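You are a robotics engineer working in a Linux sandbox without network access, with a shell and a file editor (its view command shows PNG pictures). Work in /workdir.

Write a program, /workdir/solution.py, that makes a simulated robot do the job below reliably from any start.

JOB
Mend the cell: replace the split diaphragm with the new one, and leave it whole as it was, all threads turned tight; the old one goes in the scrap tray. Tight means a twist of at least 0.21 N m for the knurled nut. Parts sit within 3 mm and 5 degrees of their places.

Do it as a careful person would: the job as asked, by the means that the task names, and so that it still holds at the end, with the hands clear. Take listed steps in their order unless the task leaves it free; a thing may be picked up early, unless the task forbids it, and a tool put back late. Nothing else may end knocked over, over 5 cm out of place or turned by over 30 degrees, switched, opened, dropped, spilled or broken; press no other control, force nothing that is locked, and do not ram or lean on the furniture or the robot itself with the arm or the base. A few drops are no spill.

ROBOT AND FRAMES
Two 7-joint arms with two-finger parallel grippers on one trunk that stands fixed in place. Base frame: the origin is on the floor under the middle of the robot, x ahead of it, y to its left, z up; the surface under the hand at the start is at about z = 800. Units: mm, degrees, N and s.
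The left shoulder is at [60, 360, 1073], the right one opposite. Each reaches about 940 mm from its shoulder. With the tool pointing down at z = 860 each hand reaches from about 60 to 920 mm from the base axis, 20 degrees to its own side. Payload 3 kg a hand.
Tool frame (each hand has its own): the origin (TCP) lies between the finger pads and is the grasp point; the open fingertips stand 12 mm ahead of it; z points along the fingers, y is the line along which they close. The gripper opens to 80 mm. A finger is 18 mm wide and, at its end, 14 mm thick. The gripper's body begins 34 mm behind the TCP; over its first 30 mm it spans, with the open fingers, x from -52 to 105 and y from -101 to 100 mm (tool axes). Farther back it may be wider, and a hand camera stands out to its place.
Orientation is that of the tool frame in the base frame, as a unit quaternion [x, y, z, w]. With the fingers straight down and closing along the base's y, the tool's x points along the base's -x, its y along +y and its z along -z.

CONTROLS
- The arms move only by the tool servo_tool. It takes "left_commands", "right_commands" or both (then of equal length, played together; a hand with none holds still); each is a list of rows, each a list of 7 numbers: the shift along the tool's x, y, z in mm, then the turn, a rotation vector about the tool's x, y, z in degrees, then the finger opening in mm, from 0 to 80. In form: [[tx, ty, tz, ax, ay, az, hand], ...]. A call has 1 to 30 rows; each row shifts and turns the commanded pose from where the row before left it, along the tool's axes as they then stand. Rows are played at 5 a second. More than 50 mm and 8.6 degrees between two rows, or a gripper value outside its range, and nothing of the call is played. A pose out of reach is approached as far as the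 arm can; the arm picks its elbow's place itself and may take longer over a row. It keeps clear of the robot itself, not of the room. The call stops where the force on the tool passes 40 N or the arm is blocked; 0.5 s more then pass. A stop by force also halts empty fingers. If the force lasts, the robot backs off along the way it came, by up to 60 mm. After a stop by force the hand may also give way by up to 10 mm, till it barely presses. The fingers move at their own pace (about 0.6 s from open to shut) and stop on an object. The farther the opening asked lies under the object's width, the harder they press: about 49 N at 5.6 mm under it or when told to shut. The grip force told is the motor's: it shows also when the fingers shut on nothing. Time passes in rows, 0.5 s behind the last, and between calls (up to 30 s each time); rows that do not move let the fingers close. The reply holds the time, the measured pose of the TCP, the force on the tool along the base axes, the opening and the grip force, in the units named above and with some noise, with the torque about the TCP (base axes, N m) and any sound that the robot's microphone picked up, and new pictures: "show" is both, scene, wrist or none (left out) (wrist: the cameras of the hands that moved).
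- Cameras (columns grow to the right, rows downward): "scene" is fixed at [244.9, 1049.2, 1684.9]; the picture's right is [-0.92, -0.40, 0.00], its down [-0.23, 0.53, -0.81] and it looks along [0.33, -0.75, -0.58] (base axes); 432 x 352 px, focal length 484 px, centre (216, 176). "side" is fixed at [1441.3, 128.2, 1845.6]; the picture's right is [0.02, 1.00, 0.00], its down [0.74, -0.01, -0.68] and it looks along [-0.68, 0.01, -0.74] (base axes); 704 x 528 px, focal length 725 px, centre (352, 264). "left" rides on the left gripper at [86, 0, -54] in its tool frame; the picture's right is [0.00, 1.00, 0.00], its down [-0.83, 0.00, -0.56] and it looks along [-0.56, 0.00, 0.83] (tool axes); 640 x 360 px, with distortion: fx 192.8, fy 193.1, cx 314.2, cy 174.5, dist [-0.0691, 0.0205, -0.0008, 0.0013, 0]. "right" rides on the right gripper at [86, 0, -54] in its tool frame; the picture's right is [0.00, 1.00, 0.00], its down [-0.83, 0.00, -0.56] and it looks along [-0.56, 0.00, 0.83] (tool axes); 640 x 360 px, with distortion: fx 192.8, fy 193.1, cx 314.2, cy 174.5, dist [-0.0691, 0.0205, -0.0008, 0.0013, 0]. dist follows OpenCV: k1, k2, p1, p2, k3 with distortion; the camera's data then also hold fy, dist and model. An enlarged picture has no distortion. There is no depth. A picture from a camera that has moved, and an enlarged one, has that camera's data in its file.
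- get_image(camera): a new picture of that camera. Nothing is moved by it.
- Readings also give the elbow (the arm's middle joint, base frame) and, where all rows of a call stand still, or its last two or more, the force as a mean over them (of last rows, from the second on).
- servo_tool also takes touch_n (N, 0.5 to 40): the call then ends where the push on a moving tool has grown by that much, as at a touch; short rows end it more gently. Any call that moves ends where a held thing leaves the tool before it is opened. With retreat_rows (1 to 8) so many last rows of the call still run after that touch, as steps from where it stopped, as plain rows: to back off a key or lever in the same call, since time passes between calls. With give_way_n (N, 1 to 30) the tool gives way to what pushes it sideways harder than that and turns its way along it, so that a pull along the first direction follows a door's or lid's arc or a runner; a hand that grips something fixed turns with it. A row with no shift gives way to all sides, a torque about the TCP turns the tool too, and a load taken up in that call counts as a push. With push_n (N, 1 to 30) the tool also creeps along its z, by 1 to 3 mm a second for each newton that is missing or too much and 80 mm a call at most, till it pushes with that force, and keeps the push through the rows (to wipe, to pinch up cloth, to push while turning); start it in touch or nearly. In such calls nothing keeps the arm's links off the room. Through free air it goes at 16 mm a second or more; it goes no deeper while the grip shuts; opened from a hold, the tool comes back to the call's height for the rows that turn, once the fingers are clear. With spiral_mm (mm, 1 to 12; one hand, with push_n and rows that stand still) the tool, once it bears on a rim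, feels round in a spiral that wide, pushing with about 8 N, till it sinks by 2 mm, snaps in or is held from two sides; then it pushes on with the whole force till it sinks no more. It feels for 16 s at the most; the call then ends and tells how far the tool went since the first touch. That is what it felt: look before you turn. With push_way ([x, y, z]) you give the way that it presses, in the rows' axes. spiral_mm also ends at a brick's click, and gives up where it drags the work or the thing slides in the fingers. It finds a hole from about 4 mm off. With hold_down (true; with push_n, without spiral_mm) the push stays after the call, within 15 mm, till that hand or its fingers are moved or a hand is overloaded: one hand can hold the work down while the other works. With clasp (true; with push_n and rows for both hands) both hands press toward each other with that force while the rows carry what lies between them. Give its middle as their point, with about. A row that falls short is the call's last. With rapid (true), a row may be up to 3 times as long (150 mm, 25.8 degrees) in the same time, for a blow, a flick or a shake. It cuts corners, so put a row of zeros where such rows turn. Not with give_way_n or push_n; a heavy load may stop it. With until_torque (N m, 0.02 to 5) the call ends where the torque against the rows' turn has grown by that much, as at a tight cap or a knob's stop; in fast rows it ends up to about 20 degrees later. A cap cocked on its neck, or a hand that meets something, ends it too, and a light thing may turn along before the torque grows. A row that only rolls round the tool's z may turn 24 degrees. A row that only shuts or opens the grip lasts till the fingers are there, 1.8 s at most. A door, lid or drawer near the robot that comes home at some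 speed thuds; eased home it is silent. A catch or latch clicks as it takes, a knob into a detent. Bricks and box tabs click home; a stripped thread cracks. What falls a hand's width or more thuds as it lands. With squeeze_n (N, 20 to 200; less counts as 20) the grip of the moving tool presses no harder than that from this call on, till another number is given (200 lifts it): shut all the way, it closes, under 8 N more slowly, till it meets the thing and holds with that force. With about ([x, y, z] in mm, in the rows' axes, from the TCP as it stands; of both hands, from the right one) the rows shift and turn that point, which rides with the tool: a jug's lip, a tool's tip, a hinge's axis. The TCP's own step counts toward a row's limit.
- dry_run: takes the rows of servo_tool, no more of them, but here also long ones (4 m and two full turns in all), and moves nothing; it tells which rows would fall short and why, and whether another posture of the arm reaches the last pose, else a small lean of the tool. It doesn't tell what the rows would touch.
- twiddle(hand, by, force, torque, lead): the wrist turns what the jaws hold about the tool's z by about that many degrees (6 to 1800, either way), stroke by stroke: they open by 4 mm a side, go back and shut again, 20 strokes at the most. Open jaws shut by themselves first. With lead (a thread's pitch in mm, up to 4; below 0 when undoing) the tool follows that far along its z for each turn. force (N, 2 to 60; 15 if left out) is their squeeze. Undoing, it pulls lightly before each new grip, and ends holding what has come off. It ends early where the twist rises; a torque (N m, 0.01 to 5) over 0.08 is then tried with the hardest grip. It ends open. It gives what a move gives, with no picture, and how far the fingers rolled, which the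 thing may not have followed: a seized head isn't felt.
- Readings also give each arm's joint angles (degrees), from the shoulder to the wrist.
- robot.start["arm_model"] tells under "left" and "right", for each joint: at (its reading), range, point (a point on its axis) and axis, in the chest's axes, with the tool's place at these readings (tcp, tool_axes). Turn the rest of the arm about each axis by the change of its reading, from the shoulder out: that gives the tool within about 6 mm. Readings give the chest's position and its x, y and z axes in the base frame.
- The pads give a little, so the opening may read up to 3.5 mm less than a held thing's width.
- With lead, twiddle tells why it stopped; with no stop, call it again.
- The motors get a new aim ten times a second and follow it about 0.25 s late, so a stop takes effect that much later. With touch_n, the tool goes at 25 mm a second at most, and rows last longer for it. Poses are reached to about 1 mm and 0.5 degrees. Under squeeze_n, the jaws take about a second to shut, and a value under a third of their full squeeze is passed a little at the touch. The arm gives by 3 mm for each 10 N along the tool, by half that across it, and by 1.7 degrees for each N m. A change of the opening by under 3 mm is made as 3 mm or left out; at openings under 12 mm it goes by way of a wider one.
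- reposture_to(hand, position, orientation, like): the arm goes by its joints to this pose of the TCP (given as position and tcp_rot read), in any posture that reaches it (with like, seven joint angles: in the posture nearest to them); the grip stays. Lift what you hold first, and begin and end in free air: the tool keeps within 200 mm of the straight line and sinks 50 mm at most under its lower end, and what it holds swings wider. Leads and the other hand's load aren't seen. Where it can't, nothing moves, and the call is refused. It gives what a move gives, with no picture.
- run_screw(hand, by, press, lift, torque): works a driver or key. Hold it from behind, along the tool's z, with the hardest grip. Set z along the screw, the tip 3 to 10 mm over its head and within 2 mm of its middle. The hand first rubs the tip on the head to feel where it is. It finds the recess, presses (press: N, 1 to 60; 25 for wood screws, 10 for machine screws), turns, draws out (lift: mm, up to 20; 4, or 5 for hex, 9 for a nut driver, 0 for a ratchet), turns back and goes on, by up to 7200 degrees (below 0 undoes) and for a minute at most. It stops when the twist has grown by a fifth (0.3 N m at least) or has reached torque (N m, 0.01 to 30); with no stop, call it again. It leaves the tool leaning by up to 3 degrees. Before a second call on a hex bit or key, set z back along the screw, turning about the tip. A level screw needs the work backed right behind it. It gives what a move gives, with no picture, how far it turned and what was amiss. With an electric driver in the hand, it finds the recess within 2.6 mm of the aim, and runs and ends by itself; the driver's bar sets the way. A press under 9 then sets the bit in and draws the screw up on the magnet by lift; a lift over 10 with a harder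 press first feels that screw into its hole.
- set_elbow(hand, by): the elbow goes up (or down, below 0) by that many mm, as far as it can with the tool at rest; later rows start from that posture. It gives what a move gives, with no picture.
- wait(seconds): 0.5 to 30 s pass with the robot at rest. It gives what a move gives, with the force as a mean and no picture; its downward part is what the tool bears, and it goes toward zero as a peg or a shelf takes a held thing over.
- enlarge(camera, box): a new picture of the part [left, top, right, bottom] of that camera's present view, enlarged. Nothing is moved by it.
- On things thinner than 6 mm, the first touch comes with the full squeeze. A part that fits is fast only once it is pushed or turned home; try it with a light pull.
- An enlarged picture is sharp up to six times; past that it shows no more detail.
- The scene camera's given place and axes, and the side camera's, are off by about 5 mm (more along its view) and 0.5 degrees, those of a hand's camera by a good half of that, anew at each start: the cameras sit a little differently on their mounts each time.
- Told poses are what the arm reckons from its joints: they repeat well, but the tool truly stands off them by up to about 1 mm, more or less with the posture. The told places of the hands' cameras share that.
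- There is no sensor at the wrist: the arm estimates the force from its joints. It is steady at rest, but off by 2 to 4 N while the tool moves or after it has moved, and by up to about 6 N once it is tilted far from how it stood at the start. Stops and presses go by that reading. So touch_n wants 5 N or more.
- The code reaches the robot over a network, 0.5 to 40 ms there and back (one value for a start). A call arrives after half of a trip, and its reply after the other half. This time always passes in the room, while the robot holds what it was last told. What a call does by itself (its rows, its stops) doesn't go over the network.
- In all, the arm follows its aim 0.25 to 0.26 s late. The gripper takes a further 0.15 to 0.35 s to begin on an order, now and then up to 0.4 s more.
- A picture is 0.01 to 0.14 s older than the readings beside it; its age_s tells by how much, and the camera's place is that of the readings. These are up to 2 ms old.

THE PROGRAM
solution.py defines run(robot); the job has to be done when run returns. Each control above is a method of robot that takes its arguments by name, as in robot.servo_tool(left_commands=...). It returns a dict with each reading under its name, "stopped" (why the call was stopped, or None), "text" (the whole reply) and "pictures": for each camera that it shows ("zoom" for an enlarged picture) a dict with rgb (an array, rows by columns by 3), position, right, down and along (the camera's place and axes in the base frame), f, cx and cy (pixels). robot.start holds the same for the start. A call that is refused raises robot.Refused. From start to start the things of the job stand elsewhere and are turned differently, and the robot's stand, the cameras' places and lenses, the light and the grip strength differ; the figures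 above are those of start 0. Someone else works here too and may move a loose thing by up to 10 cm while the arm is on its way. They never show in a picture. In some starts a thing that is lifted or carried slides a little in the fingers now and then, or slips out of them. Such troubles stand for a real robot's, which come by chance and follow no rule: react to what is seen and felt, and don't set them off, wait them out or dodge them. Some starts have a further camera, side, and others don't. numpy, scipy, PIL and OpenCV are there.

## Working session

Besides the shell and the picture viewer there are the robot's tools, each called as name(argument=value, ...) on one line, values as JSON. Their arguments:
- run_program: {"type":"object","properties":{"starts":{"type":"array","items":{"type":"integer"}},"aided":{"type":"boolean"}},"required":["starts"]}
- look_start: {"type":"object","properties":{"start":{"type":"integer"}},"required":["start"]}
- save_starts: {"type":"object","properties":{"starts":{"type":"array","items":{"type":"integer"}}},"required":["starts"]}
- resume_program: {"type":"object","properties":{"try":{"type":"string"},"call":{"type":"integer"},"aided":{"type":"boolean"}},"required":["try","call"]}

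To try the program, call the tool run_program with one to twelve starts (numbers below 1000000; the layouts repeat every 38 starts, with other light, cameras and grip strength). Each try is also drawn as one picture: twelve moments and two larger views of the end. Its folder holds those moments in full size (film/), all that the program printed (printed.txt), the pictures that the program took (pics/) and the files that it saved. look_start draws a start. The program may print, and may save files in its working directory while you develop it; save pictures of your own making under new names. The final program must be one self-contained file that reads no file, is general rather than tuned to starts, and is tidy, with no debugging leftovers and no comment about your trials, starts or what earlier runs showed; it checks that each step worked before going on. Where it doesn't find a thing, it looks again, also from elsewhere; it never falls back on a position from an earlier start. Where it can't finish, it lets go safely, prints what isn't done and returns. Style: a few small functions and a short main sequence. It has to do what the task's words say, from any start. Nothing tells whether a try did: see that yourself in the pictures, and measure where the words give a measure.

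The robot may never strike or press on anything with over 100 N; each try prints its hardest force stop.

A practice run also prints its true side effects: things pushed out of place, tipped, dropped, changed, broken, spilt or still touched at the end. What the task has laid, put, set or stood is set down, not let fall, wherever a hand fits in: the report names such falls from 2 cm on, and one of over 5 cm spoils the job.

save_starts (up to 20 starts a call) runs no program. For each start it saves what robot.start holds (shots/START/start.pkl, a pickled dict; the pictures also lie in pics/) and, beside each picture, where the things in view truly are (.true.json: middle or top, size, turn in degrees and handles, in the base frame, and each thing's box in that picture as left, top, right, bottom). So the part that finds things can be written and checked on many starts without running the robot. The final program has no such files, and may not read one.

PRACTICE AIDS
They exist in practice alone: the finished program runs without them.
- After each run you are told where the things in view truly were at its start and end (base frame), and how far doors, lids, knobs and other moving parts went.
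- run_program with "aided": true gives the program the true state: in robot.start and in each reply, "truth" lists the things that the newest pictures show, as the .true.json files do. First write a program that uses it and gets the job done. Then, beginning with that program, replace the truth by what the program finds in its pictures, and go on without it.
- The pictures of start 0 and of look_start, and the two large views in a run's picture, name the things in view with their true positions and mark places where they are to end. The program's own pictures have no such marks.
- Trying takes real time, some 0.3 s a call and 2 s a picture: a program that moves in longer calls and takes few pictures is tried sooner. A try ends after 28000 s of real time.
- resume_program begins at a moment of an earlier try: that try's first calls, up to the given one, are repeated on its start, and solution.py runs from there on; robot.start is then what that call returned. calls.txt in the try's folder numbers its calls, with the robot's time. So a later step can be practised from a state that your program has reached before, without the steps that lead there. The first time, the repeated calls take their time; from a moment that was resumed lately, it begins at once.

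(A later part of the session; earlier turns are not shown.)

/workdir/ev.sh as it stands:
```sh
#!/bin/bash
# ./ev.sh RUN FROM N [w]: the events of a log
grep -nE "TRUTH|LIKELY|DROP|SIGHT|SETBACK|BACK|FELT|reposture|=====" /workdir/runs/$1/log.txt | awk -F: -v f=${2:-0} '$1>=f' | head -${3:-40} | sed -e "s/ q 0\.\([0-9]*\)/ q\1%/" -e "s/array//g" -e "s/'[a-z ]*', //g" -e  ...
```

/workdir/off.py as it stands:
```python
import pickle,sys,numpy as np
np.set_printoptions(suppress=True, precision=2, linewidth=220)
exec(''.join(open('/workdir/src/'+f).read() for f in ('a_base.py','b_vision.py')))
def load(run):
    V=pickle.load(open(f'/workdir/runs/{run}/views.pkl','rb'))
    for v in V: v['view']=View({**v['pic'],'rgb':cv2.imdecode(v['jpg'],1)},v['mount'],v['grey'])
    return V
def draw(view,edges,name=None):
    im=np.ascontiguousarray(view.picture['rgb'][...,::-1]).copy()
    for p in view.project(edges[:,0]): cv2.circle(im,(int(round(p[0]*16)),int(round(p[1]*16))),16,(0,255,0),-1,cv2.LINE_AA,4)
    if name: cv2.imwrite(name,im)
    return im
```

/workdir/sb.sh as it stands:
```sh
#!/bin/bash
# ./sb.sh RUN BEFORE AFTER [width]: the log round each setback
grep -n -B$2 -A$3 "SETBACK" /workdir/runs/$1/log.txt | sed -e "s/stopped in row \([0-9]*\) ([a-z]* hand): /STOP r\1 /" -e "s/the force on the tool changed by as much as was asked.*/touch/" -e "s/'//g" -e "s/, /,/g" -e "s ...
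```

```bash
cd /workdir && cat src/d_job.py
```

```text
# The job

class Bench:
    """What is known of the things on the table, and the ways to handle them."""

    def __init__(self, robot):
        self.arms = self.left, self.right = Arm(robot, 'left'), Arm(robot, 'right')
        self.nuts, self.flange = [make_nut() for _ in range(3)], make_flange()
        self.old, self.new = make_diaphragm('split diaphragm', BROWN), make_diaphragm('new diaphragm', BLACK)
        self.parts = [*self.nuts, self.flange, self.old, self.new]
        self.cell = self.tray = self.leaflet = None
        self.clutter, self.snags = [], []   # points on unknown things that a load, or the open fingers, have met

    # Finding things

    def lookouts(self, arm, first):
        """Takes the hand high over a place and then over the rest of the table, halting at each."""
        middle = first if self.cell is None else self.cell
        offsets = (-220, -80), (20, -120), (20, 160), (-140, -280), (-220, 240), (110, 0)
        for place in (first[:2] - (100, 0), *(middle[:2] + offsets)):
            self.travel(arm, arm.within_reach(level_pose(place, OVERHEAD), self.obstacles()))
            yield arm.look()

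    def find_cell(self):
        """Finds the cell and, by its nuts, how the left camera sits and how high the cell stands."""
        arm, centre = self.left, np.array([700.0, 120.0])
        cell = first_found('cell', (sight_cell(view, centre) for view in self.lookouts(arm, centre)))
        views = []
        for height, twist in ((OVERHEAD, 0), (960, 75), (960, -45), (960, -165)):
            self.travel(arm, arm.within_reach(level_pose(cell[:2] - (20, 0), height, arm.bearing(cell) + twist)))
            views.append(arm.look(cell, 80))
        arm.mount, cell = calibrate(views, cell, 9)
        level = self.feel(arm, level_pose(min(three_around(cell), key=lambda top: top[0]), NUT_SEAT))
        if abs(level) > 5:
            raise Setback('no nut is felt where one was seen')
        views = [View({**view.picture, 'position': view.picture['position'] - [0, 0, level]}, arm.mount) for view in views]
        arm.mount, self.cell = calibrate(views, cell, 9)
        self.left.level = self.right.level = self.left.level + level
        for nut, stud in zip(self.nuts, self.studs()):
            nut.pose = stud
        self.flange.pose, self.old.pose = self.seat(FLANGE_SEAT), self.seat(DIAPHRAGM_SEAT)

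    def find_surroundings(self):
        """Finds the leaflet, the tray and the new diaphragm, and how the right camera sits."""
        self.left.set_fingers(80)
        self.leaflet = sight_leaflet(next(self.lookouts(self.left, self.cell)), self.cell)
        self.find_tray(self.lookouts(self.left, self.cell))
        views = []
        for height in (1040, 960):
            self.travel(self.right, self.vantage(self.right, self.cell, height))
            views.append(self.right.look(self.cell, 80))
        self.right.mount, _ = calibrate(views, self.cell, 0.05)
        self.search(self.new)

    def find_tray(self, views):
        self.tray = first_found('scrap tray', (sight_tray(view, self.cell) for view in views))

    def tray_views(self, arm):
        """Views of the tray: from close over where it was, then from all around."""
        self.travel(arm, self.vantage(arm, self.tray, 990))
        yield arm.look()
        yield from self.lookouts(arm, self.tray)

    def search(self, part):
        """Looks for a part all over the table and the cell."""
        last, tried = self.cell if part.pose is None else part.pose, []
        twins = [middle_of(other, other.pose) for other in self.resting(but=part) if other.name == part.name]

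        def allowed(view, points):
            free = apart(points, self.cell) < 80 if points[0, 0, 2] > BODY else apart(points, self.cell) > 70
            new = np.all([view.misses(points, place) > 21 for place in twins + tried], 0)
            return free & new & (self.margin(points) > 0)

        def sightings():
            for view in self.lookouts(self.left, last):
                for place in likely_places(view, part, level_pose(self.cell, TABLE, last[5]), allowed):
                    tried.append(place)
                    pose = self.examine(part, place)
                    if pose is not None and all(np.linalg.norm(middle_of(part, pose) - twin) > 12 for twin in twins):
                        yield pose

        for arm in self.arms:
            arm.set_fingers(80)
        part.pose, part.lost = first_found(part.name, sightings()), False

    def examine(self, part, place):
        """The pose of a part that lies about a place in any way, from two close views; None if it is not there."""
        height, views = place[2] + 130, []
        arm = min(self.arms, key=lambda arm: max(apart(self.vantage(arm, place, height), place), 50))
        for twist in (45, -45):
            self.travel(arm, self.vantage(arm, place, height, twist))
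            views.append(arm.look(place, part.radius + 30))
        pose = sight(views, part, tumbled(part, place), 22, tilt=8, least=0.52)
        if pose is None:
            return None
        face = placed(ring(0.4 * part.width, (0, 0, -5)), pose)
        return pose if any(view.shows(part.colour, face).mean() > 0.3 for view in views) else None

    def confirm(self, arm, part, heights=(0, -2, 2)):
        """Measures a part where it is thought to lie."""
        pose = sight([arm.look(part.pose, part.radius + 15)], part, [raised(part.pose, by) for by in heights], 15)
        if pose is None:
            part.lost = True
            raise Setback(f'the {part.name} is not where it was expected')
        part.pose = pose

    def feel(self, arm, top, push=0):
        """How far over `top` the shut fingertips meet something; they push it down if it is too high."""
        self.travel(arm, raised(top, FINGERTIP + HOVER))
        arm.set_fingers(0)
        height = arm.touch_down(raised(top, FINGERTIP))
        if push and height > 1.5:
            height = arm.press(raised(top, FINGERTIP), push)
        arm.move(raised(top, FINGERTIP + HOVER))
        return height

    # Planning

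    def seat(self, height):
        return level_pose(self.cell, height, self.cell[5])

    def studs(self):
        """The poses of the nuts when they are run down."""
        return [level_pose(top, NUT_SEAT) for top in three_around(self.cell)]

    def leaflet_points(self):
        face = sheet([0, -LEAFLET_WIDTH / 2, 0], [0, LEAFLET_WIDTH, 0], [LEAFLET_DEPTH, 0, LEAFLET_HEIGHT], 12)
        return placed(face, self.leaflet)

    def margin(self, points):
        """How far points lie within the free part of the table."""
        x, y = np.moveaxis((points - self.cell[:3]) @ attitude(self.cell).as_matrix()[:, :2], -1, 0)
        back, aside = np.moveaxis((points - self.leaflet[:3]) @ attitude(self.leaflet).as_matrix()[:, :2], -1, 0)
        return np.min([x + TABLE_FRONT, TABLE_BACK - x, TABLE_SIDE - np.abs(y), np.maximum(-back, np.abs(aside) - LEAFLET_WIDTH / 2)], 0)

    def obstacles(self, but=None):
        """Points on all that the hand has to keep clear of."""
        points = [np.empty((0, 3)), *self.clutter, *self.snags]
        if self.cell is not None:
            points.append(placed(fixtures(), self.seat(0)))
        if self.leaflet is not None:
            points.append(self.leaflet_points())
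        if self.tray is not None:
            points += [placed(border(*np.subtract(TRAY_SIZE, wall)), self.tray) for wall in (0, 8)]
        return np.vstack(points + [body(part, part.pose) for part in self.resting(but)])

    def resting(self, but):
        """The parts that lie in known places."""
        return [part for part in self.parts if not (part is but or part.pose is None or part.lost or self.holder(part))]

    def holder(self, part):
        return next((arm for arm in self.arms if arm.load is part), None)

    def other(self, arm):
        return self.right if arm is self.left else self.left

    def rate(self, arm, part, top, grip, yaws=None):
        """The part's yaw at `top` that suits the hand best with this grip, and its cost: infinite if none will do."""
        allowed = arm.yaws(top) - grip[5]
        yaws = allowed if yaws is None else np.array([yaw for yaw in yaws if allowed[0] - 8 < yaw < allowed[-1] + 8])
        if not len(yaws):
            return 0, np.inf
        poses = hand_poses(top, grip, yaws)
        room, overreach = clearance(poses, self.obstacles(but=part), part.width + 11), arm.overreach(poses)
        twist = wrap(yaws - top[5]) if part.ears else poses[:, 5] - arm.bearing(top)
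        cost = np.abs(twist) / 30 + 60 / np.clip(room, 1, 20) + (overreach > -8)
        cost[(room < 3) | (overreach > 0)] = np.inf
        return yaws[cost.argmin()], cost.min()

    def suits(self, *arguments):
        return np.isfinite(self.rate(*arguments)[1])

    def choose_grip(self, part, tops, arms, leans):
        """The arm and the grip that best suit the part at all of the tops, or None."""
        choices = [(arm, nominal_grip(lean)) for arm in arms for lean in leans]
        costs = [abs(grip[4]) / 2 + sum(self.rate(arm, part, top, grip)[1] for top in tops) for arm, grip in choices]
        return choices[np.argmin(costs)] if np.isfinite(min(costs)) else None

    def vantage(self, arm, target, height, twist=0):
        """The pose at this height, in reach and clear, that is closest to standing over a target."""
        return arm.within_reach(level_pose(target, height, arm.bearing(target) + twist), self.obstacles())

    def free_spot(self, part, near, margin=42):
        """The place on the table, with this margin free around the part, that is closest to `near`."""
        points = grid(level_pose(near, TABLE + part.height), 240, 10).reshape(-1, 3)
        taken = self.obstacles(but=part)
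        room = np.minimum([apart(taken, point).min() for point in points], self.margin(points))
        lack = np.maximum(max(part.radius + 20, part.width / 2 + margin) - room, 0)
        cramped = 50 * lack + 3 * sum(np.maximum(530 - apart(points, arm.shoulder), 0) for arm in self.arms)
        spot = points[(apart(points, np.asarray(near)) + cramped).argmin()]
        return level_pose(spot, spot[2])

    def stroke(self, stud):
        """The grip on a nut, and the first and last yaw of the longest turn that the left hand can give it."""
        for lean in (0, 5, 8, 12, 16):
            grip, yaws = nominal_grip(lean, 4.9), self.left.yaws(stud)
            poses = hand_poses(stud, grip, yaws)
            yaws = yaws[(self.left.overreach(poses) < -4) & (clearance(poses, self.leaflet_points(), 40) > 6)]
            longest = max(np.split(yaws, np.flatnonzero(np.diff(yaws) > 7) + 1), key=len)
            if len(longest) > 17:
                return grip, longest[0], longest[-1]
        raise Setback('there is no room to turn a nut')

    # Moving things

    def route(self, arm, goal):
        """The corners of the lowest clear way to a pose; failing that, of the way over the middle of the table."""
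        path, obstacles = np.linspace(arm.aim, goal, 25), self.obstacles()
        for height in (880, 930, 980, OVERHEAD):
            path[:, 2] = max(height, arm.aim[2], goal[2])
            if clearance(path, obstacles, arm.gap, arm.load).min() > 12:
                return path[0], path[-1]
        return path[0], np.r_[RELAY, path[12, 2:]], path[-1]

    def travel(self, arm, goal):
        """Sends the other arm home, and this one to a pose."""
        for mover, end in ((self.other(arm), self.other(arm).home), (arm, goal)):
            if not np.allclose(mover.aim, end):
                mover.untwist()
                mover.move(*map(mover.within_reach, self.route(mover, end)), end, step=25 if mover.load else 40)

    def pick(self, part, arm, grip, yaws=None):
        """Takes hold of a part and lifts it; gives its pose in the hand."""
        yaw, _ = self.rate(arm, part, part.pose, grip, yaws)
        expected = part.pose
        self.travel(arm, raised(hand_poses(expected, grip, [yaw])[0], 60))
        arm.set_fingers(part.width + 14)
        self.confirm(arm, part)
        if apart(part.pose, expected) > 5:
            raise Setback(f'the {part.name} has moved')
        pose = hand_poses(part.pose, grip, [yaw])[0]
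        if not arm.lower(pose) and arm.pose()[2] > pose[2] + 3:
            self.snags.append(placed(np.outer([1, -1], [0, arm.gap / 2 + 7, 0]) - [0, 0, FINGERTIP], arm.pose()))
            raise Setback(f'something is in the way of the {part.name}')
        arm.take(part)
        self.snags.clear()
        arm.grip = relative(arm.pose(), level_pose(part.pose, part.pose[2], part.pose[5] if part.ears else yaw))
        held = relative(part.pose, arm.pose())
        if not arm.move(raised(arm.aim, HOVER), step=5, touch_n=20):
            arm.release()
            raise Setback(f'the {part.name} does not come free')
        return held

    def dislodge(self, part):
        """Draws a part that no grip gets at towards free room, under the shut fingertips."""
        top = level_pose(middle_of(part, part.pose), body(part, part.pose)[:, 2].max() + 9)
        way = level_pose(self.free_spot(part, top[:2], 30) - top, 0)
        way *= 60 / max(60, np.linalg.norm(way))
        part.lost, self.snags, tips = True, [], replace(part, width=0, ears=False)
        choice = self.choose_grip(tips, [top, top + way], self.arms, LEANS)
        if choice is None:
            raise Setback(f'no hand gets at the {part.name}')
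        arm, grip = choice
        yaw, cost = self.rate(arm, tips, top, grip, [yaw for yaw in arm.yaws(top) if self.suits(arm, tips, top + way, grip, [yaw])])
        if np.isinf(cost):
            raise Setback(f'there is no room to draw the {part.name} out')
        pose = hand_poses(top, grip, [yaw])[0]
        self.travel(arm, raised(pose, 60))
        arm.set_fingers(0)
        arm.touch_down(pose)
        arm.move(raised(arm.aim, -2), raised(arm.aim, -2) + way, step=4, touch_n=22)
        arm.move(raised(arm.aim, 60), step=10)

    def hand_over(self, giver, held):
        """Passes a load that is held upside down to the other hand, which meets it face to face with crossed fingers."""
        def facing(arm, back):
            return np.r_[RELAY[0], arm.sense * back, OVERHEAD - 100, -90 * arm.sense, 45 * arm.sense, 0]

        part, taker, grip = giver.load, self.other(giver), nominal_grip(0)
        self.travel(giver, facing(giver, 120) * [1, 1, 1, 0, 0, 0])
        taker.set_fingers(80)
        giver.move(facing(giver, 120), facing(giver, -held[2]), step=25)
        taker.move(facing(taker, 40))
        try:
            taker.move(facing(taker, grip[2]), step=5, touch_n=10)
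            taker.take(part)
            taker.grip = grip
            giver.release()
        finally:
            for arm in (giver, taker):
                arm.move(facing(arm, 220), step=20)
                arm.move(arm.aim * [1, 1, 1, 0, 0, 0])

    def stand_up(self, part):
        """Picks a tumbled part up and sets it down as upright as the hand can lean, for it to topple the rest."""
        tilt, facing = tilt_of(part.pose)
        yaws, choices = facing + np.arange(-540, 541, 90 if 20 < tilt < 160 else 30), []
        for arm, yaw, pitch in product(self.arms, yaws, (*PITCHES, -10, 0, 20)):
            grip, end, awkwardness = tumbled_grip(part, yaw, pitch)
            choices.append((self.rate(arm, part, part.pose, grip, [yaw])[1] + awkwardness / 2, arm, grip, yaw, end))
        cost, arm, grip, yaw, pitch = min(choices, key=FIRST)
        if np.isinf(cost):
            return self.dislodge(part)
        held = self.pick(part, arm, grip, [yaw])
        if part.soft and tilt_of(held)[0] > 165:
            return self.hand_over(arm, held)
        spot = self.free_spot(part, RELAY, 100)
        pose = np.r_[spot[:3], 0, pitch, arm.bearing(spot) - arm.sense * 135 * (abs(pitch) > 25)]
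        pose[2] += TABLE - lowest(part, absolute(held, pose))
        self.travel(arm, raised(pose, HOVER))
        arm.touch_down(pose)
        arm.release()
        part.pose, part.lost = absolute(held, pose), True
        arm.move(raised(arm.aim, 60), step=10)

    def fetch(self, part, top, arms, leans=SLIGHT_LEANS):
        """Gets a part into one of the arms, held so as to suit `top`; by way of the table if no grip suits both ends."""
        for _ in range(12):
            arm = self.holder(part)
            if part.lost:
                self.search(part)
            elif arm is None and tilt_of(part.pose)[0] > 10:
                self.stand_up(part)
            elif arm is None:
                choice = (self.choose_grip(part, [part.pose, top], arms, leans)
                          or self.choose_grip(part, [part.pose], self.arms, LEANS))
                self.pick(part, *choice) if choice else self.dislodge(part)
            elif arm in arms and abs(arm.grip[4]) < max(np.abs(leans)) + 6 and self.suits(arm, part, top, arm.grip, turns(part, top)):
                return arm
            else:
                self.set_down(arm, self.free_spot(part, RELAY))
        raise Setback(f'no grip on the {part.name} suits its place')

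    def hover(self, arm, top, yaws=None):
        """Carries the arm's load over `top` and measures its grip anew; gives the load's yaw and whether it was seen."""
        part = arm.load
        yaw, cost = self.rate(arm, part, top, arm.grip, yaws)
        if np.isinf(cost):
            raise Setback(f'the {part.name} cannot be brought to its place in this grip')
        self.travel(arm, raised(hand_poses(top, arm.grip, [yaw])[0], HOVER))
        near = level_pose(top, top[2] + HOVER, yaw)
        oval = min(1, (arm.read('opening') + 0.3 + 0.035 * arm.read('gripper_force')) / part.width) if part.soft else 1
        guesses = [near + [0, 0, by, 0, pitch, 0] for by in (0, -4) for pitch in (0, -8, 8)]
        pose = sight([arm.look(near, part.radius + 6)], part, guesses, 10, 6, oval)
        if pose is not None:
            arm.grip = relative(arm.pose(), pose)
        return yaw, pose is not None

    def let_go(self, arm, pose):
        """Opens the fingers, backs away and checks that the part stays."""
        part = arm.load
        arm.release()
        part.pose = pose
        arm.move(raised(arm.aim, 60), step=20)
        self.confirm(arm, part)

    def set_down(self, arm, top):
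        """Sets the arm's load down on a flat place."""
        yaw, _ = self.hover(arm, top)
        if arm.touch_down(hand_poses(top, arm.grip, [yaw])[0]) > 10:
            self.clutter.append(ring(arm.load.radius, top[:3])[:, 0])
            raise Setback(f'something lies where the {arm.load.name} was to go')
        self.let_go(arm, level_pose(top, top[2], yaw))

    def insert(self, arm, top, entry, yaws=None):
        """Lowers the arm's load onto a seat that it first meets `entry` over `top`; gives its yaw there."""
        part = arm.load
        yaw, seen = self.hover(arm, top, yaws)
        if not seen or not self.suits(arm, part, top, arm.grip, [yaw]):
            self.set_down(arm, self.parking(part))
            raise Setback(f'the {part.name} sat badly in the fingers')
        pose = hand_poses(top, arm.grip, [yaw])[0]
        if arm.lower(pose, entry + 2) and any(arm.press(pose, force) < 1.3 for force in (8, 25)):
            return yaw
        arm.move(raised(pose, HOVER), step=5, touch_n=32)
        raise Setback(f'the {part.name} does not go home')

    # The steps

    def parking(self, part):
        return self.free_spot(part, self.cell[:2] + (-90, 140))

    def lay_aside(self, part):
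        if part.lost:
            self.search(part)
        if self.holder(part) or apart(part.pose, self.cell) < 100 + part.radius:
            spot = self.parking(part)
            self.set_down(self.fetch(part, spot, [self.left]), spot)

    def scrap(self):
        """Lays the split diaphragm in the scrap tray."""
        def floor():
            return level_pose(self.tray, TRAY_FLOOR + self.old.height)

        arm = self.fetch(self.old, floor(), self.arms, SLIGHT_LEANS + (20, -20))
        self.find_tray(self.tray_views(arm))
        self.set_down(arm, floor())
        self.find_tray(self.tray_views(arm))
        if apart(self.old.pose, self.tray) > 35:
            raise Setback('the split diaphragm lies outside the tray')

    def fit(self, part, height, entry):
        """Puts the new diaphragm or the flange on the cell."""
        seat = self.seat(height)
        if part.lost:
            self.search(part)
        if self.holder(part) or not sits(part, seat):
            arm = self.fetch(part, seat, [self.left])
            yaw = self.insert(arm, seat, entry, turns(part, seat))
            self.let_go(arm, level_pose(seat, height, yaw))
        if part.soft and apart(part.pose, seat) < 2.2:
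            felt = height + self.feel(self.left, level_pose(seat, height, self.left.aim[5]), push=28)
            self.confirm(self.left, part, (0, -3, -6))
            part.pose[2] = max(part.pose[2], felt)
        if not sits(part, seat):
            raise Setback(f'the {part.name} does not sit right')

    def go_to_nut(self, stud, grip, yaw):
        pose = hand_poses(stud, grip, [yaw])[0]
        self.travel(self.left, raised(pose, HOVER))
        self.left.set_fingers(37)
        if not self.left.lower(pose):
            raise Setback('the fingers do not get around the nut')

    def unscrew(self, nut, stud):
        """Turns a nut till a light pull lifts it off its stud."""
        arm, (grip, first, last) = self.left, self.stroke(stud)
        if nut.lost:
            self.search(nut)
        if arm.load or not on_stud(nut, stud):
            return
        lead = (last - first) * PITCH / 360
        self.go_to_nut(stud, grip, first)
        for _ in range(int(1.5 * THREAD / (last - first))):
            arm.take(nut, 200)
            height = arm.pose()[2]
            arm.swing(raised(stud, lead + 2.5), grip, last)
            if arm.pose()[2] - height > lead + 1.4 and arm.move(raised(arm.aim, 20), step=5, touch_n=10):
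                arm.grip = raised(grip, NUT_SEAT - NUT_LOOSE)
                return
            arm.release()
            arm.swing(stud, grip, first, hop=4)
        raise Setback('a nut does not come off')

    def start_nut(self, nut, stud):
        """Sets a nut on its stud and gives it a first turn."""
        arm, (grip, first, last) = self.left, self.stroke(stud)
        loose = level_pose(stud, NUT_LOOSE)
        self.fetch(nut, loose, [arm], [-grip[4]])
        self.insert(arm, loose, 3.5, [last - 3])
        arm.swing(raised(loose, -(last - first) * PITCH / 360 - 1.5), arm.grip, first + 3, step=12)
        self.let_go(arm, loose)

    def screw_on(self, nut, stud):
        """Turns a nut down its stud, in a light grip, till it bears on the flange."""
        arm, (grip, first, last) = self.left, self.stroke(stud)
        if nut.lost:
            self.search(nut)
        if arm.load or not on_stud(nut, stud):
            self.start_nut(nut, stud)
        lead = (last - first) * PITCH / 360
        self.go_to_nut(raised(stud, lead + 1), grip, last)
        for turned in np.arange(last - first, 1.5 * THREAD, last - first):
            arm.take(nut, 25)
            arm.swing(stud, grip, first)
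            twist = arm.twist()
            arm.release()
            if twist - arm.twist() > 0.13 or turned > THREAD - 200:
                nut.pose = stud
                self.confirm(arm, nut, (0, -1.5, 2, 4, 6))
                if nut.pose[2] < NUT_SEAT + 0.8:
                    return
            arm.swing(raised(stud, lead + (turned < 600)), grip, last, hop=4)
        raise Setback('a nut does not run down')

    def tighten(self, nut, stud):
        """Turns a nut in small steps, in a firm grip, and checks the twist that it withstood over three of them."""
        arm, (grip, first, last) = self.left, self.stroke(stud)
        begin, twists = min(last, first + 190), [0, 0]
        self.go_to_nut(stud, grip, begin)
        arm.take(nut)
        for yaw in begin - np.arange(3, 100, 3):
            arm.swing(stud, grip, yaw)
            twists.append(arm.twist())
            if np.mean(twists[-3:]) > TIGHT_ENOUGH:
                break
        arm.release()
        if np.convolve(twists, np.ones(3) / 3).max() - arm.twist() < TIGHT:
            raise Setback('a nut does not come tight')

    def withdraw(self):
        """Sets down whatever is still held, and takes the hands away."""
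        for arm in self.arms:
            if arm.load:
                self.set_down(arm, self.free_spot(arm.load, RELAY))
        self.travel(self.left, self.left.home)


def sits(part, seat):
    return np.linalg.norm(part.pose[:3] - seat[:3]) < 2.2 and tilt_of(part.pose)[0] < 3


def on_stud(nut, stud):
    return apart(nut.pose, stud) < 3 and tilt_of(nut.pose)[0] < 10


def first_found(name, sightings):
    pose = next((pose for pose in sightings if pose is not None), None)
    if pose is None:
        raise Setback(f'the {name} is nowhere to be seen')
    return pose


def attempt(robot, name, step):
    """Tries a step till it works; False if it never does."""
    for _ in range(TRIES):
        try:
            step()
            return True
        except (Setback, robot.Refused) as trouble:
            print(f'A try to {name} failed: {trouble}.')
    return False


def plan(bench):
    """The steps of the job, each with its name."""
    yield 'find the cell', bench.find_cell
    yield 'find the tray and the new diaphragm', bench.find_surroundings
    fasteners = list(zip(bench.nuts, bench.studs()))
    for nut, stud in fasteners:
        yield 'undo a nut', partial(bench.unscrew, nut, stud)
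        yield 'lay the nut aside', partial(bench.lay_aside, nut)
    yield 'lift the flange off', partial(bench.lay_aside, bench.flange)
    yield 'scrap the split diaphragm', bench.scrap
    yield 'fit the new diaphragm', partial(bench.fit, bench.new, DIAPHRAGM_SEAT, BOSS + 11 - DIAPHRAGM_SEAT)
    yield 'fit the flange', partial(bench.fit, bench.flange, FLANGE_SEAT, STUD_TIP + 21 - FLANGE_SEAT)
    for nut, stud in fasteners:
        yield 'screw a nut on', partial(bench.screw_on, nut, stud)
    for nut, stud in fasteners:
        yield 'tighten a nut', partial(bench.tighten, nut, stud)


def run(robot):
    bench = Bench(robot)
    undone = next((name for name, step in plan(bench) if not attempt(robot, name, step)), None)
    attempt(robot, 'take the hands away', bench.withdraw)
    print(f'Not done: {undone}, and all steps after it.' if undone else 'The cell is mended.')
```

```bash
cd /workdir && cat src/z_dbg.py mk.sh exp_slip.py exp_flip.py; ./ev.sh 025_start9 | head -60; ./sb.sh 025_start9 12 2; cat /tmp/two_neg.txt | head -30
```

```text
# ---- development only ----
import pickle as _pk, time as _tm, traceback as _tb
np.set_printoptions(suppress=True, precision=2, linewidth=250)
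_LOG = open('log.txt', 'w'); _V = []; _S = {}
def _log(*a):
    print('%6.1f' % _S.get('t', 0), *a, file=_LOG, flush=True)
class _Robot:
    def __init__(s, r): s.r = r; s.start = r.start; s.Refused = r.Refused; s.n = 0
    def __getattr__(s, name):
        def call(**k):
            s.n += 1
            try: r = getattr(s.r, name)(**k)
            except s.Refused as e:
                _log('REFUSED', name, k, e); raise
            _S['t'] = r.get('time_s', _S.get('t', 0)); _S['n'] = s.n
            if name == 'servo_tool':
                h = 'left' if 'left_commands' in k else 'right'
                ex = [l for l in r['text'].split('\n') if not l.startswith(('left_', 'right_', 'chest', 'time_s', 'left joints', 'right joints'))]
                _log('  #%d' % s.n, h[0], len(k[h + '_commands']), {a: b for a, b in k.items() if 'commands' not in a and b}, 'p', r[h + '_position'], 'F', r[h + '_contact_force'], 'T', r[h + '_ft_torque'], 'o', r[h + '_opening'], r[h + '_gripper_force'], 'j', np.round(r[h + '_joint angles']).astype(int).tolist(), (r['stopped'] or '')[:90], [e[:200] for e in ex if e[:40] != (r['stopped'] or '')[:40]] or '')
            elif name in ('set_elbow', 'reposture_to', 'wait'):
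                h = k.get('hand', 'left'); _log('  #%d' % s.n, name, h[0], 'p', r[h + '_position'], 'F', r[h + '_contact_force'], 'T', r[h + '_ft_torque'], 'j', np.round(r[h + '_joint angles']).astype(int).tolist())
            else: _S['truth'] = r.get('truth')
            return r
        return call
_look, _sight, _fit, _run, _plan, _cal = Arm.look, sight, fit, run, plan, calibrate
def _look2(s, near=None, radius=0):
    v = _look(s, near, radius); v.n = _S['n']
    _V.append(dict(n=_S['n'], side=s.side, pic={k: x for k, x in v.picture.items() if k != 'rgb'}, jpg=cv2.imencode('.png', np.asarray(v.picture['rgb']))[1], mount=s.mount.copy(), grey=s.grey, near=near, truth=_S.get('truth'), hand=s.pose(), load=s.load and s.load.name, sights=[]))
    if near is None and _S.get('bench') and any(p.lost for p in _S['bench'].parts): _log('TRUTH', [(t['name'][:9], t['centre'], t['tilt']) for t in _S.get('truth') or [] if 'centre' in t and any(p.lost and p.name.split()[-1] in t['name'] for p in _S['bench'].parts)])
    return v
Arm.look = _look2
def fit(*a, **k):
    r = _fit(*a, **k); _S.setdefault('fits', []).append(r); return r
_refine, _likely = refine, likely_places
def refine(*a):
    r = _refine(*a); _S.setdefault('refined', []).append(r); return r
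def likely_places(view, part, *a):
    r = _likely(view, part, *a); _log('LIKELY #%d' % view.n, part.name, [p[:3] for p in r]); return r
def sight(views, part, guesses, *a, **k):
    _S['refined'] = []; r = _sight(views, part, guesses, *a, **k); near = guesses[0]
    R = sorted(_S['refined'], key=lambda f: -f[1].sum() / np.sqrt(len(f[1]))); best = R[0]
    rival = next((f for f in R if abs(attitude(f[0]).as_matrix()[:, 2] @ attitude(best[0]).as_matrix()[:, 2] - 1) > 0.1), None)
    tr = [(t['name'][:9], t['centre'], t['tilt']) for t in _S.get('truth') or [] if 'centre' in t and np.hypot(*(np.array(t['centre'][:2]) - near[:2])) < 35 and part.name.split()[-1] in t['name']]
    _log('SIGHT #%d' % views[-1].n, part.name, len(views), 'near', near[:3], '->', 'OK' if r is not None else 'NONE', 'mid', middle_of(part, best[0]), 'tilt', tilt_of(best[0]).round(), 'yaw %.0f q%.0f%% e%.0f' % (best[0][5], 100 * best[1].mean(), best[1].sum() / np.sqrt(len(best[1]))),
         'rival %.0f %.1f' % (tilt_of(rival[0])[0], rival[1].sum() / np.sqrt(len(rival[1]))) if rival else '', tr)
    _V[-1]['sights'].append((part.name, [v.n for v in views], guesses if len(guesses) < 9 else guesses[:1], a, k, r, (best[0], best[1].mean())))
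    return r
_feel = Bench.feel
def _feel2(s, arm, top, **k):
    r = _feel(s, arm, top, **k); _log('FELT', top[:3], '%.2f' % r, s.new.pose); return r
Bench.feel = _feel2
def calibrate(*a):
    r = _cal(*a); _log('CAL', r, 'q %.2f' % _S['fits'][-1][1]); return r
_RESUME = None
def _state(bench, index):
    return dict(index=index, n=_S['n'], start={**bench.left.robot.start, 'truth': None, 'pictures': {h: {**p, 'rgb': cv2.imencode('.png', np.full(p['rgb'].shape, getattr(bench, h).grey, np.uint8))[1]} for h, p in bench.left.robot.start['pictures'].items() if h in ('left', 'right')}},
        bench={k: getattr(bench, k) for k in ('cell', 'tray', 'leaflet', 'clutter', 'snags')}, parts=[(p.pose, p.lost) for p in bench.parts],
        arms=[dict(level=a.level, mount=a.mount, grey=a.grey, aim=a.aim, gap=a.gap, grip=a.grip, reading={k: v for k, v in a.reading.items() if k not in ('pictures', 'truth')}, load=bench.parts.index(a.load) if a.load else None) for a in bench.arms])
def plan(bench):
    _S['bench'] = bench
    if _RESUME:
        vars(bench).update(_RESUME['bench'])
        for p, (p.pose, p.lost) in zip(bench.parts, _RESUME['parts']): pass
        for a, d in zip(bench.arms, _RESUME['arms']):
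            vars(a).update(d); a.load = None if d['load'] is None else bench.parts[d['load']]
    for index, (name, step) in enumerate(_plan(bench)):
        if _RESUME and index <= _RESUME['index']: continue
        _log('=====', name, 'call', _S.get('n'))
        def logged(step=step):
            try: return step()
            except Setback as e:
                _log('SETBACK', e); raise
        yield name, logged
        if 'tray' in name: _log('tray', bench.tray, 'leaflet', bench.leaflet, 'new', bench.new.pose, 'level', bench.left.level)
        _pk.dump(_state(bench, index), open('state_%d.pkl' % _S['n'], 'wb'))
def run(robot):
    robot = _Robot(robot)
    if _RESUME:
        robot.start, robot.n = _RESUME['start'], _RESUME['n']; _S['n'] = robot.n
        for p in robot.start['pictures'].values(): p['rgb'] = cv2.imdecode(p['rgb'], 1)
    try: _run(robot)
    except Exception: print(_tb.format_exc()); _log(_tb.format_exc())
    finally: _pk.dump(_V, open('views.pkl', 'wb'))
#!/bin/bash
# ./mk.sh        -> final file;  ./mk.sh dbg [extra.py] -> with logging
cd /workdir
cat src/a_base.py src/b_vision.py src/c_arm.py src/d_job.py > solution.py
[ "$1" = dbg ] && cat src/z_dbg.py $2 >> solution.py
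python3 -m py_compile solution.py && wc -l solution.py

# experiment: let go of things on purpose on the way, to practise the recovery
_play = Arm.play
def _play2(s, rows, **o):
    rows = np.array(rows, float); rng = _S.setdefault('rng', np.random.default_rng(int(s.grey.sum() * 77 + s.aim[0] * 1000)))
    way = np.cumsum(np.linalg.norm(rows[:, :3], axis=1)); at = rng.exponential(650)
    if s.load and way[-1] > 18 and at < way[-1] and o.get('touch_n') in (None, 10, 20) and _S.get('slips', 0) < 6:
        _S['slips'] = _S.get('slips', 0) + 1
        k = int(np.searchsorted(way, at)); rows = rows[:k + 1]; rows[max(0, k - 1):, 6] = s.load.width + 6
        _play(s, np.vstack([rows, [0, 0, 0, 0, 0, 0, s.load.width + 6]])[:30], **o)
        _log('DROP', s.load.name, 'at', s.pose()[:3] - np.r_[_S['bench'].cell[:2], 0])
        _play(s, [[0, 0, -12, 0, 0, 0, s.load.width + 6]]); _play(s, [[0, 0, 0, 0, 0, 0, s.gap]]); s.reading['stopped'] = 'let go on purpose'
    else: _play(s, rows, **o)
Arm.play = _play2

# experiment: turn the new diaphragm over on purpose, to practise turning it back
_plan0 = _plan
def _plan(bench):
    steps = _plan0(bench)
    yield next(steps); yield next(steps)
    def flip():
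        spot = bench.free_spot(bench.new, RELAY)
        arm = bench.fetch(bench.new, spot, bench.arms, (0,))
        bench.hand_over(arm, np.r_[0, 0, -14.0, 0, 0, 0])
        with suppress(Setback): bench.set_down(bench.other(arm), spot)
        bench.new.lost = True
    def back():
        spot = bench.free_spot(bench.new, RELAY)
        bench.set_down(bench.fetch(bench.new, spot, bench.arms), spot)
    yield 'flip', flip
    yield 'back', back
1: 0 ===== find the cell call None
15: 28 FELT [720 -0 886] 0 None
17: 28 ===== find the tray and the new diaphragm call 17
29: 59 LIKELY #32 new diaphragm [[785,-138,805],[1010,305,805],[1012,275,805]]
33: 71 SIGHT #37 new diaphragm 2 near [785 -138 807] -> OK mid [784 -139 806] tilt [5 -164] yaw 177 q92% e11 rival 167 8 [[784,-139,805],0]
35: 71 ===== flip call 37
38: 82 SIGHT #40 new diaphragm 1 near [785 -139 811] -> OK mid [783 -139 807] tilt [3 -157] yaw 177 q96% e8 [[784,-139,805],0]
58: 142 SIGHT #60 new diaphragm 1 near [500 0 846] -> OK mid [498 0 843] tilt [1 109] yaw -39 q94% e8 [[498,1,843],180]
63: 149 SIGHT #65 new diaphragm 1 near [500 0 811] -> OK mid [499 1 805] tilt [1 146] yaw -39 q93% e7 [[499,1,805],180]
64: 149 ===== back call 65
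68: 154 TRUTH [[499,1,805],180,[750,45,852],0]
69: 154 LIKELY #69 new diaphragm [[496,1,805],[688,62,860],[764,268,805]]
72: 160 SIGHT #73 new diaphragm 2 near [496 1 807] -> OK mid [498 1 804] tilt [178 160] yaw -39 q93% e15 rival 1 11 [[499,1,805],180]
78: 180 SIGHT #79 new diaphragm 1 near [499 1 798] -> OK mid [498 0 806] tilt [179 78] yaw -39 q84% e10 [[499,1,805],180]
98: 237 SETBACK the new diaphragm slipped out of the fingers
103: 243 TRUTH [[576,-74,805],0,[750,45,852],0]
104: 243 LIKELY #103 new diaphragm [[575,-73,805],[686,62,860],[985,314,805]]
109: 251 SIGHT #109 new diaphragm 2 near [575 -73 807] -> OK mid [576 -74 806] tilt [1 140] yaw -39 q97% e11 rival 171 8 [[576,-74,805],0]
112: 261 SIGHT #112 new diaphragm 1 near [576 -74 811] -> OK mid [575 -74 805] tilt [1 145] yaw -39 q90% e7 [[576,-74,805],0]
119: 272 SIGHT #119 new diaphragm 1 near [500 0 846] -> OK mid [500 0 839] tilt [1 142] yaw -39 q96% e8 [[500,0,839],0]
124: 279 SIGHT #124 new diaphragm 1 near [500 0 811] -> OK mid [501 -0 805] tilt [1 146] yaw -39 q90% e7 [[501,0,805],0]
86- 199.3 #87 r 30 {} p [499.9,-100.1,1000.2] F [1.1,-2.6,2.8] o 45.6 3.5 j [20,10,-12,140,98,88,-105] 
87- 200.9 #88 r 5 {} p [499.7,-16.1,1000.1] F [0.6,-1.1,3.8] o 45.6 3.3 j [25,13,-6,136,107,82,-105] 
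88- 207.2 #89 l 29 {} p [499.8,40.4,999.6] F [-1.8,-2.2,0.6] o 79.8 0.0 j [7,12,9,137,103,81,-16] 
89- 209.6 #90 l 9 {touch_n: 10} p [498.8,4.1,1000.5] F [-0.7,-1.6,1.3] o 79.8 0.1 j [9,14,12,135,106,77,-16] 
90- 210.7 #91 l 1 {squeeze_n: 45} p [498.9,4.2,1000.6] F [-0.4,-1.7,1.8] o 46.5 6.3 j [9,14,12,135,106,77,-16] 
91- 211.8 #92 r 1 {} p [499.7,-16.5,1000.6] F [-0.5,-2.1,1.0] o 63.3 0.1 j [25,13,-6,136,107,81,-105] 
92- 214.8 #93 r 12 {} p [499.9,-220.3,1000.6] F [-0.1,-2.2,1.8] o 63.3 0.1 j [13,12,-23,140,84,99,-106] 
93- 221.1 #94 r 29 {} p [500.0,-219.7,1000.6] F [0.6,0.8,0.3] o 63.3 0.1 j [6,-10,12,140,3,49,16] 
94- 224.1 #95 l 12 {} p [500.1,220.8,999.6] F [-0.7,-2.5,1.3] o 45.8 3.4 j [-7,11,-3,139,82,95,-16] 
95- 230.4 #96 l 29 {} p [500.5,220.8,999.7] F [-1.0,0.4,1.6] o 45.8 3.8 j [4,-10,13,141,3,49,15] 
96- 234.2 #97 r 16 {} p [379.4,-504.1,1130.5] F [-1.8,-0.8,1.9] o 63.3 0.0 j [-8,-39,-13,145,-9,73,-16] 
97- 237.3 #98 l 20 {} p [499.0,-0.7,982.7] F [0.1,0.4,2.3] o 44.9 0.1 j [17,10,23,120,-6,51,4] STOP r13 the held thing left the tool; the commanded pose is now the [heard: thud]
98: 237.3 SETBACK the new diaphragm slipped out of the fingers
99- 238.7 #99 l 1 {} p [499.1,-0.4,982.5] F [0.4,0.6,2.0] o 79.8 0.1 j [17,10,23,120,-6,51,4] 
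100- 239.8 #100 r 1 {} p [379.5,-504.0,1130.5] F [0.5,-0.9,1.9] o 80.0 0.0 j [-8,-39,-13,145,-9,73,-16] 
ghost 019_start13 [79, 81] nut [699.28 102.15 872.81] 35.0 0.49
ghost 019_start5 [255, 257] nut [718.56  36.18 873.07] 43.0 0.51
ghost 020_start46 [125, 127] nut [643.1  108.8  872.55] 41.0 0.58
ghost 020_start46 [129, 131] nut [614.31 157.63 855.33] 4.0 0.53
ghost 022_start0 [103, 105] nut [730.84 153.82 872.92] 36.0 0.54
ghost 022_start25 [156, 158] nut [694.84 171.77 869.05] 54.0 0.48
ghost 022_start8 [152, 154] nut [614.03 158.05 875.69] 1.0 0.88
ghost 023_start29 [182, 184] nut [724.65 128.01 855.66] 0.0 0.55
75 bad 0 time 7.5 [0.04 0.09 0.19 0.23 0.53 0.88]
```

```bash
cd /workdir && ./mk.sh && cat two.py && (time python3 mock.py) 2>&1 | tail -45
```

```text
1289 solution.py
# python3 two.py [neg] : replays two-view sightings
exec(open('/workdir/off.py').read())
import time,multiprocessing as mp
cv2.setNumThreads(1)
def mk(name): return {'nut':make_nut(),'flange':make_flange()}.get(name) or make_diaphragm(name,BLACK if 'new' in name else BROWN)
S=[s for s in pickle.load(open('/tmp/two.pkl','rb')) if (s['truth'] is None)==('neg' in sys.argv) and (len(sys.argv)<3 or sys.argv[2] in s['name'])]
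_refine=refine; R=[]
def refine(*a):
    r=_refine(*a); R.append(r); return r
def one(i):
    s=S[i]; part=mk(s['name']); R.clear(); t0=time.time()
    views=[View({**v['pic'],'rgb':cv2.imdecode(v['jpg'],1)},v['mount'],v['grey']) for v in s['views']]
    p=sight(views,part,tumbled(part,s['place']),22,tilt=8,least=-1)
    if p is None: return i,None,0,0
    return i,p,next(a.mean() for q,a in R if q is p),time.time()-t0
bad=0; T=[]; Q=[]
for i,p,q,t in mp.Pool(2).imap(one,range(len(S))):
    s=S[i]; part=mk(s['name']); T.append(t)
    if s['truth'] is None:
        Q.append(q)
        if q>0.42: print('ghost',s['run'],s['ns'],s['name'],middle_of(part,p),tilt_of(p)[0].round(),'%.2f'%q)
        continue
    c,tilt=np.array(s['truth']['centre']),s['truth']['tilt']
    def err(p):
        cs=[placed(np.r_[13.5*heading(a)[:2],-10.5],p) for a in (0,120,240)] if part.ears else [middle_of(part,p)]
        t=tilt_of(p)[0]
        return min(np.linalg.norm(x-c) for x in cs), min(abs(t-tilt),999)
    e=err(p) if p is not None else (99,99); e0=err(s['best'][0]); Q.append(q)
    if e[0]>2.5 or e[1]>4 or q<0.6: bad+=1; print(i,s['run'],s['ns'],s['name'],c,tilt,'err %.1f %.0f q %.2f'%(*e,q),' was %.1f %.0f q %.2f'%(*e0,s['best'][1]))
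print(len(S),'bad',bad,'time %.1f'%np.mean(T),np.percentile(Q,[0,5,25,50,95,100]))
0 ok t=374 ['spl:l0@12', 'new:l-6@-53'] [] over -0 leaf 20 ('fit the new diaphragm',) [(-90, 150), (-140, 100), (-20, 150), (-140, 240)] 4s
1 ok t=391 ['spl:r0@24', 'new:l-6@-41'] [] over -25 leaf 40 ('find the tray and the new diaphragm',) [(-80, 150), (-10, 150), (-60, 220), (40, 240)] 4s
2 ok t=375 ['spl:l12@-42', 'new:l0@48'] [] over -0 leaf 40 ('find the tray and the new diaphragm',) [(-90, 140), (-160, 140), (-90, 210), (10, 180)] 4s
3 ok t=391 ['spl:r0@24', 'new:l0@-18'] [] over -8 leaf 12 ('screw a nut on',) [(-90, 150), (-20, 150), (-70, 220), (-180, 0)] 4s
4 ok t=390 ['spl:r0@24', 'new:l0@0'] [] over 26 leaf 40 ('find the tray and the new diaphragm',) [(-100, 150), (-30, 150), (-140, 90), (-70, 250)] 3s
5 ok t=390 ['spl:r0@23', 'new:l0@30'] [] over -1 leaf 40 ('find the tray and the new diaphragm',) [(-90, 150), (-140, 100), (-20, 150), (-110, 250)] 4s
6 ok t=375 ['spl:l0@12', 'new:l0@0'] [] over -1 leaf 40 ('find the tray and the new diaphragm',) [(-90, 150), (-20, 150), (-90, 220), (10, 250)] 3s
7 ok t=374 ['spl:l0@12', 'new:l12@0'] [] over -2 leaf 40 ('find the tray and the new diaphragm',) [(-90, 140), (-160, 140), (-90, 210), (10, 180)] 3s
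8 ok t=390 ['spl:r0@18', 'new:l0@36'] [] over -0 leaf 37 ('fit the new diaphragm',) [(-60, 150), (-50, 220), (10, 150), (50, 250)] 3s
9 ok t=409 ['spl:r6@24', 'new:r0@0', 'new:l0@0', 'nut:l8@0'] [(8, 120)] over -0 leaf 40 ('find the tray and the new diaphragm',) [(-90, 150), (-140, 100), (-20, 150), (-140, 240)] 4s
10 ok t=392 ['spl:r0@-30', 'new:l-12@-186'] [] over -0 leaf 4 ('fit the new diaphragm',) [(-80, 150), (-10, 150), (-60, 220), (40, 240)] 3s
11 ok t=390 ['spl:r6@24', 'new:l0@-36'] [] over -0 leaf 12 ('screw a nut on',) [(-90, 150), (-150, 110), (-20, 150), (-110, 250)] 4s
12 ok t=376 ['spl:l0@-30', 'new:l0@6'] [] over -27 leaf 9 ('screw a nut on',) [(-60, 150), (-40, 220), (10, 150), (-20, 320)] 4s
13 ok t=417 ['spl:r0@24', 'new:r6@12', 'new:l0@0'] [] over -0 leaf 12 ('screw a nut on',) [(-90, 150), (-20, 150), (-90, 220), (10, 250)] 4s
14 ok t=375 ['spl:l0@18', 'new:l0@0'] [] over -0 leaf 11 ('screw a nut on',) [(-60, 150), (-70, 220), (10, 150), (20, 270)] 3s
15 ok t=390 ['spl:r0@24', 'new:l0@24'] [] over -26 leaf 12 ('screw a nut on',) [(-50, 150), (-30, 220), (20, 150), (-10, 320)] 4s
16 ok t=374 ['spl:l0@18', 'new:l0@0'] [] over -1 leaf 12 ('screw a nut on',) [(-70, 150), (-70, 220), (0, 150), (20, 270)] 4s
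17 ok t=373 ['spl:l0@12', 'new:l0@-90'] [] over -2 leaf 12 ('screw a nut on',) [(-90, 140), (-160, 140), (-90, 210), (10, 180)] 4s
18 ok t=374 ['spl:l0@24', 'new:l0@-78'] [] over -0 leaf 12 ('screw a nut on',) [(-90, 140), (-90, 210), (-20, 150), (10, 250)] 4s
19 ok t=378 ['spl:l0@18', 'new:l-12@-155'] [] over -0 leaf 12 ('screw a nut on',) [(-90, 150), (-20, 150), (-90, 220), (10, 250)] 4s
20 ok t=373 ['spl:l12@-48', 'new:l0@84'] [] over -0 leaf 8 ('scrap the split diaphragm',) [(-90, 150), (-140, 100), (-20, 150), (-140, 240)] 4s
21 ok t=391 ['spl:r0@24', 'new:l0@0'] [] over -0 leaf 40 ('find the tray and the new diaphragm',) [(-90, 150), (-20, 150), (-80, 220), (20, 250)] 3s
22 ok t=376 ['spl:l0@24', 'new:l0@0'] [] over -4 leaf 11 ('screw a nut on',) [(-70, 150), (-50, 220), (0, 150), (-30, 320)] 4s
23 ok t=376 ['spl:l0@18', 'new:l-12@-77'] [] over -0 leaf 9 ('fit the new diaphragm',) [(-30, 150), (-40, 220), (30, 190), (-60, 320)] 3s
24 ok t=374 ['spl:l0@12', 'new:l0@0'] [] over -1 leaf 11 ('screw a nut on',) [(-90, 140), (-160, 140), (-90, 210), (10, 180)] 3s
25 ok t=376 ['spl:l0@12', 'new:l0@6'] [] over -0 leaf 40 ('find the tray and the new diaphragm',) [(-90, 150), (-20, 150), (-90, 220), (10, 250)] 3s
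26 ok t=389 ['spl:r0@24', 'new:l0@0'] [] over -1 leaf 12 ('screw a nut on',) [(-60, 140), (-50, 210), (10, 150), (-30, 310)] 4s
27 ok t=415 ['spl:r0@30', 'new:r12@54', 'new:l0@0'] [] over -0 leaf 16 ('fit the new diaphragm',) [(-90, 150), (-150, 110), (-20, 150), (-140, 240)] 4s
28 ok t=390 ['spl:r0@18', 'new:l0@0'] [] over -0 leaf 12 ('screw a nut on',) [(-100, 150), (-30, 150), (-90, 220), (10, 250)] 4s
29 ok t=414 ['spl:l0@12', 'spl:r0@0', 'new:l0@-36'] [] over -1 leaf 12 ('undo a nut',) [(-90, 150), (-140, 100), (-20, 150), (-140, 240)] 5s
30 ok t=388 ['spl:r0@18', 'new:l0@24'] [] over 2 leaf 12 ('screw a nut on',) [(-100, 150), (-30, 150), (-140, 90), (-80, 250)] 4s
31 ok t=390 ['spl:r0@24', 'new:l6@12'] [] over -3 leaf 12 ('screw a nut on',) [(-80, 160), (-10, 150), (-140, 70), (-30, 250)] 4s
32 ok t=416 ['spl:l0@24', 'new:r12@36', 'new:l0@0'] [] over -0 leaf 12 ('screw a nut on',) [(-90, 140), (-160, 140), (-90, 210), (10, 180)] 4s
33 ok t=390 ['spl:r0@24', 'new:l0@12'] [] over -10 leaf 28 ('fit the new diaphragm',) [(-80, 150), (-10, 150), (-60, 220), (40, 240)] 4s
34 ok t=377 ['spl:l0@12', 'new:l0@0'] [] over -2 leaf 12 ('screw a nut on',) [(-60, 150), (-60, 220), (10, 150), (-80, 320)] 4s
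35 ok t=376 ['spl:l0@12', 'new:l0@90'] [] over -1 leaf 12 ('screw a nut on',) [(-80, 150), (-10, 150), (-70, 220), (20, 270)] 4s
36 ok t=372 ['spl:l0@-23', 'new:l0@18'] [] over -10 leaf 28 ('fit the new diaphragm',) [(-90, 140), (-80, 210), (-20, 150), (-180, 20)] 4s
37 ok t=383 ['spl:r0@24', 'new:l0@36', 'nut:l12@-6'] [(12, 120)] over -1 leaf 19 ('screw a nut on',) [(-100, 150), (-30, 150), (-140, 90), (-80, 250)] 4s

real	2m20.486s
user	2m19.710s
sys	0m0.815s
```

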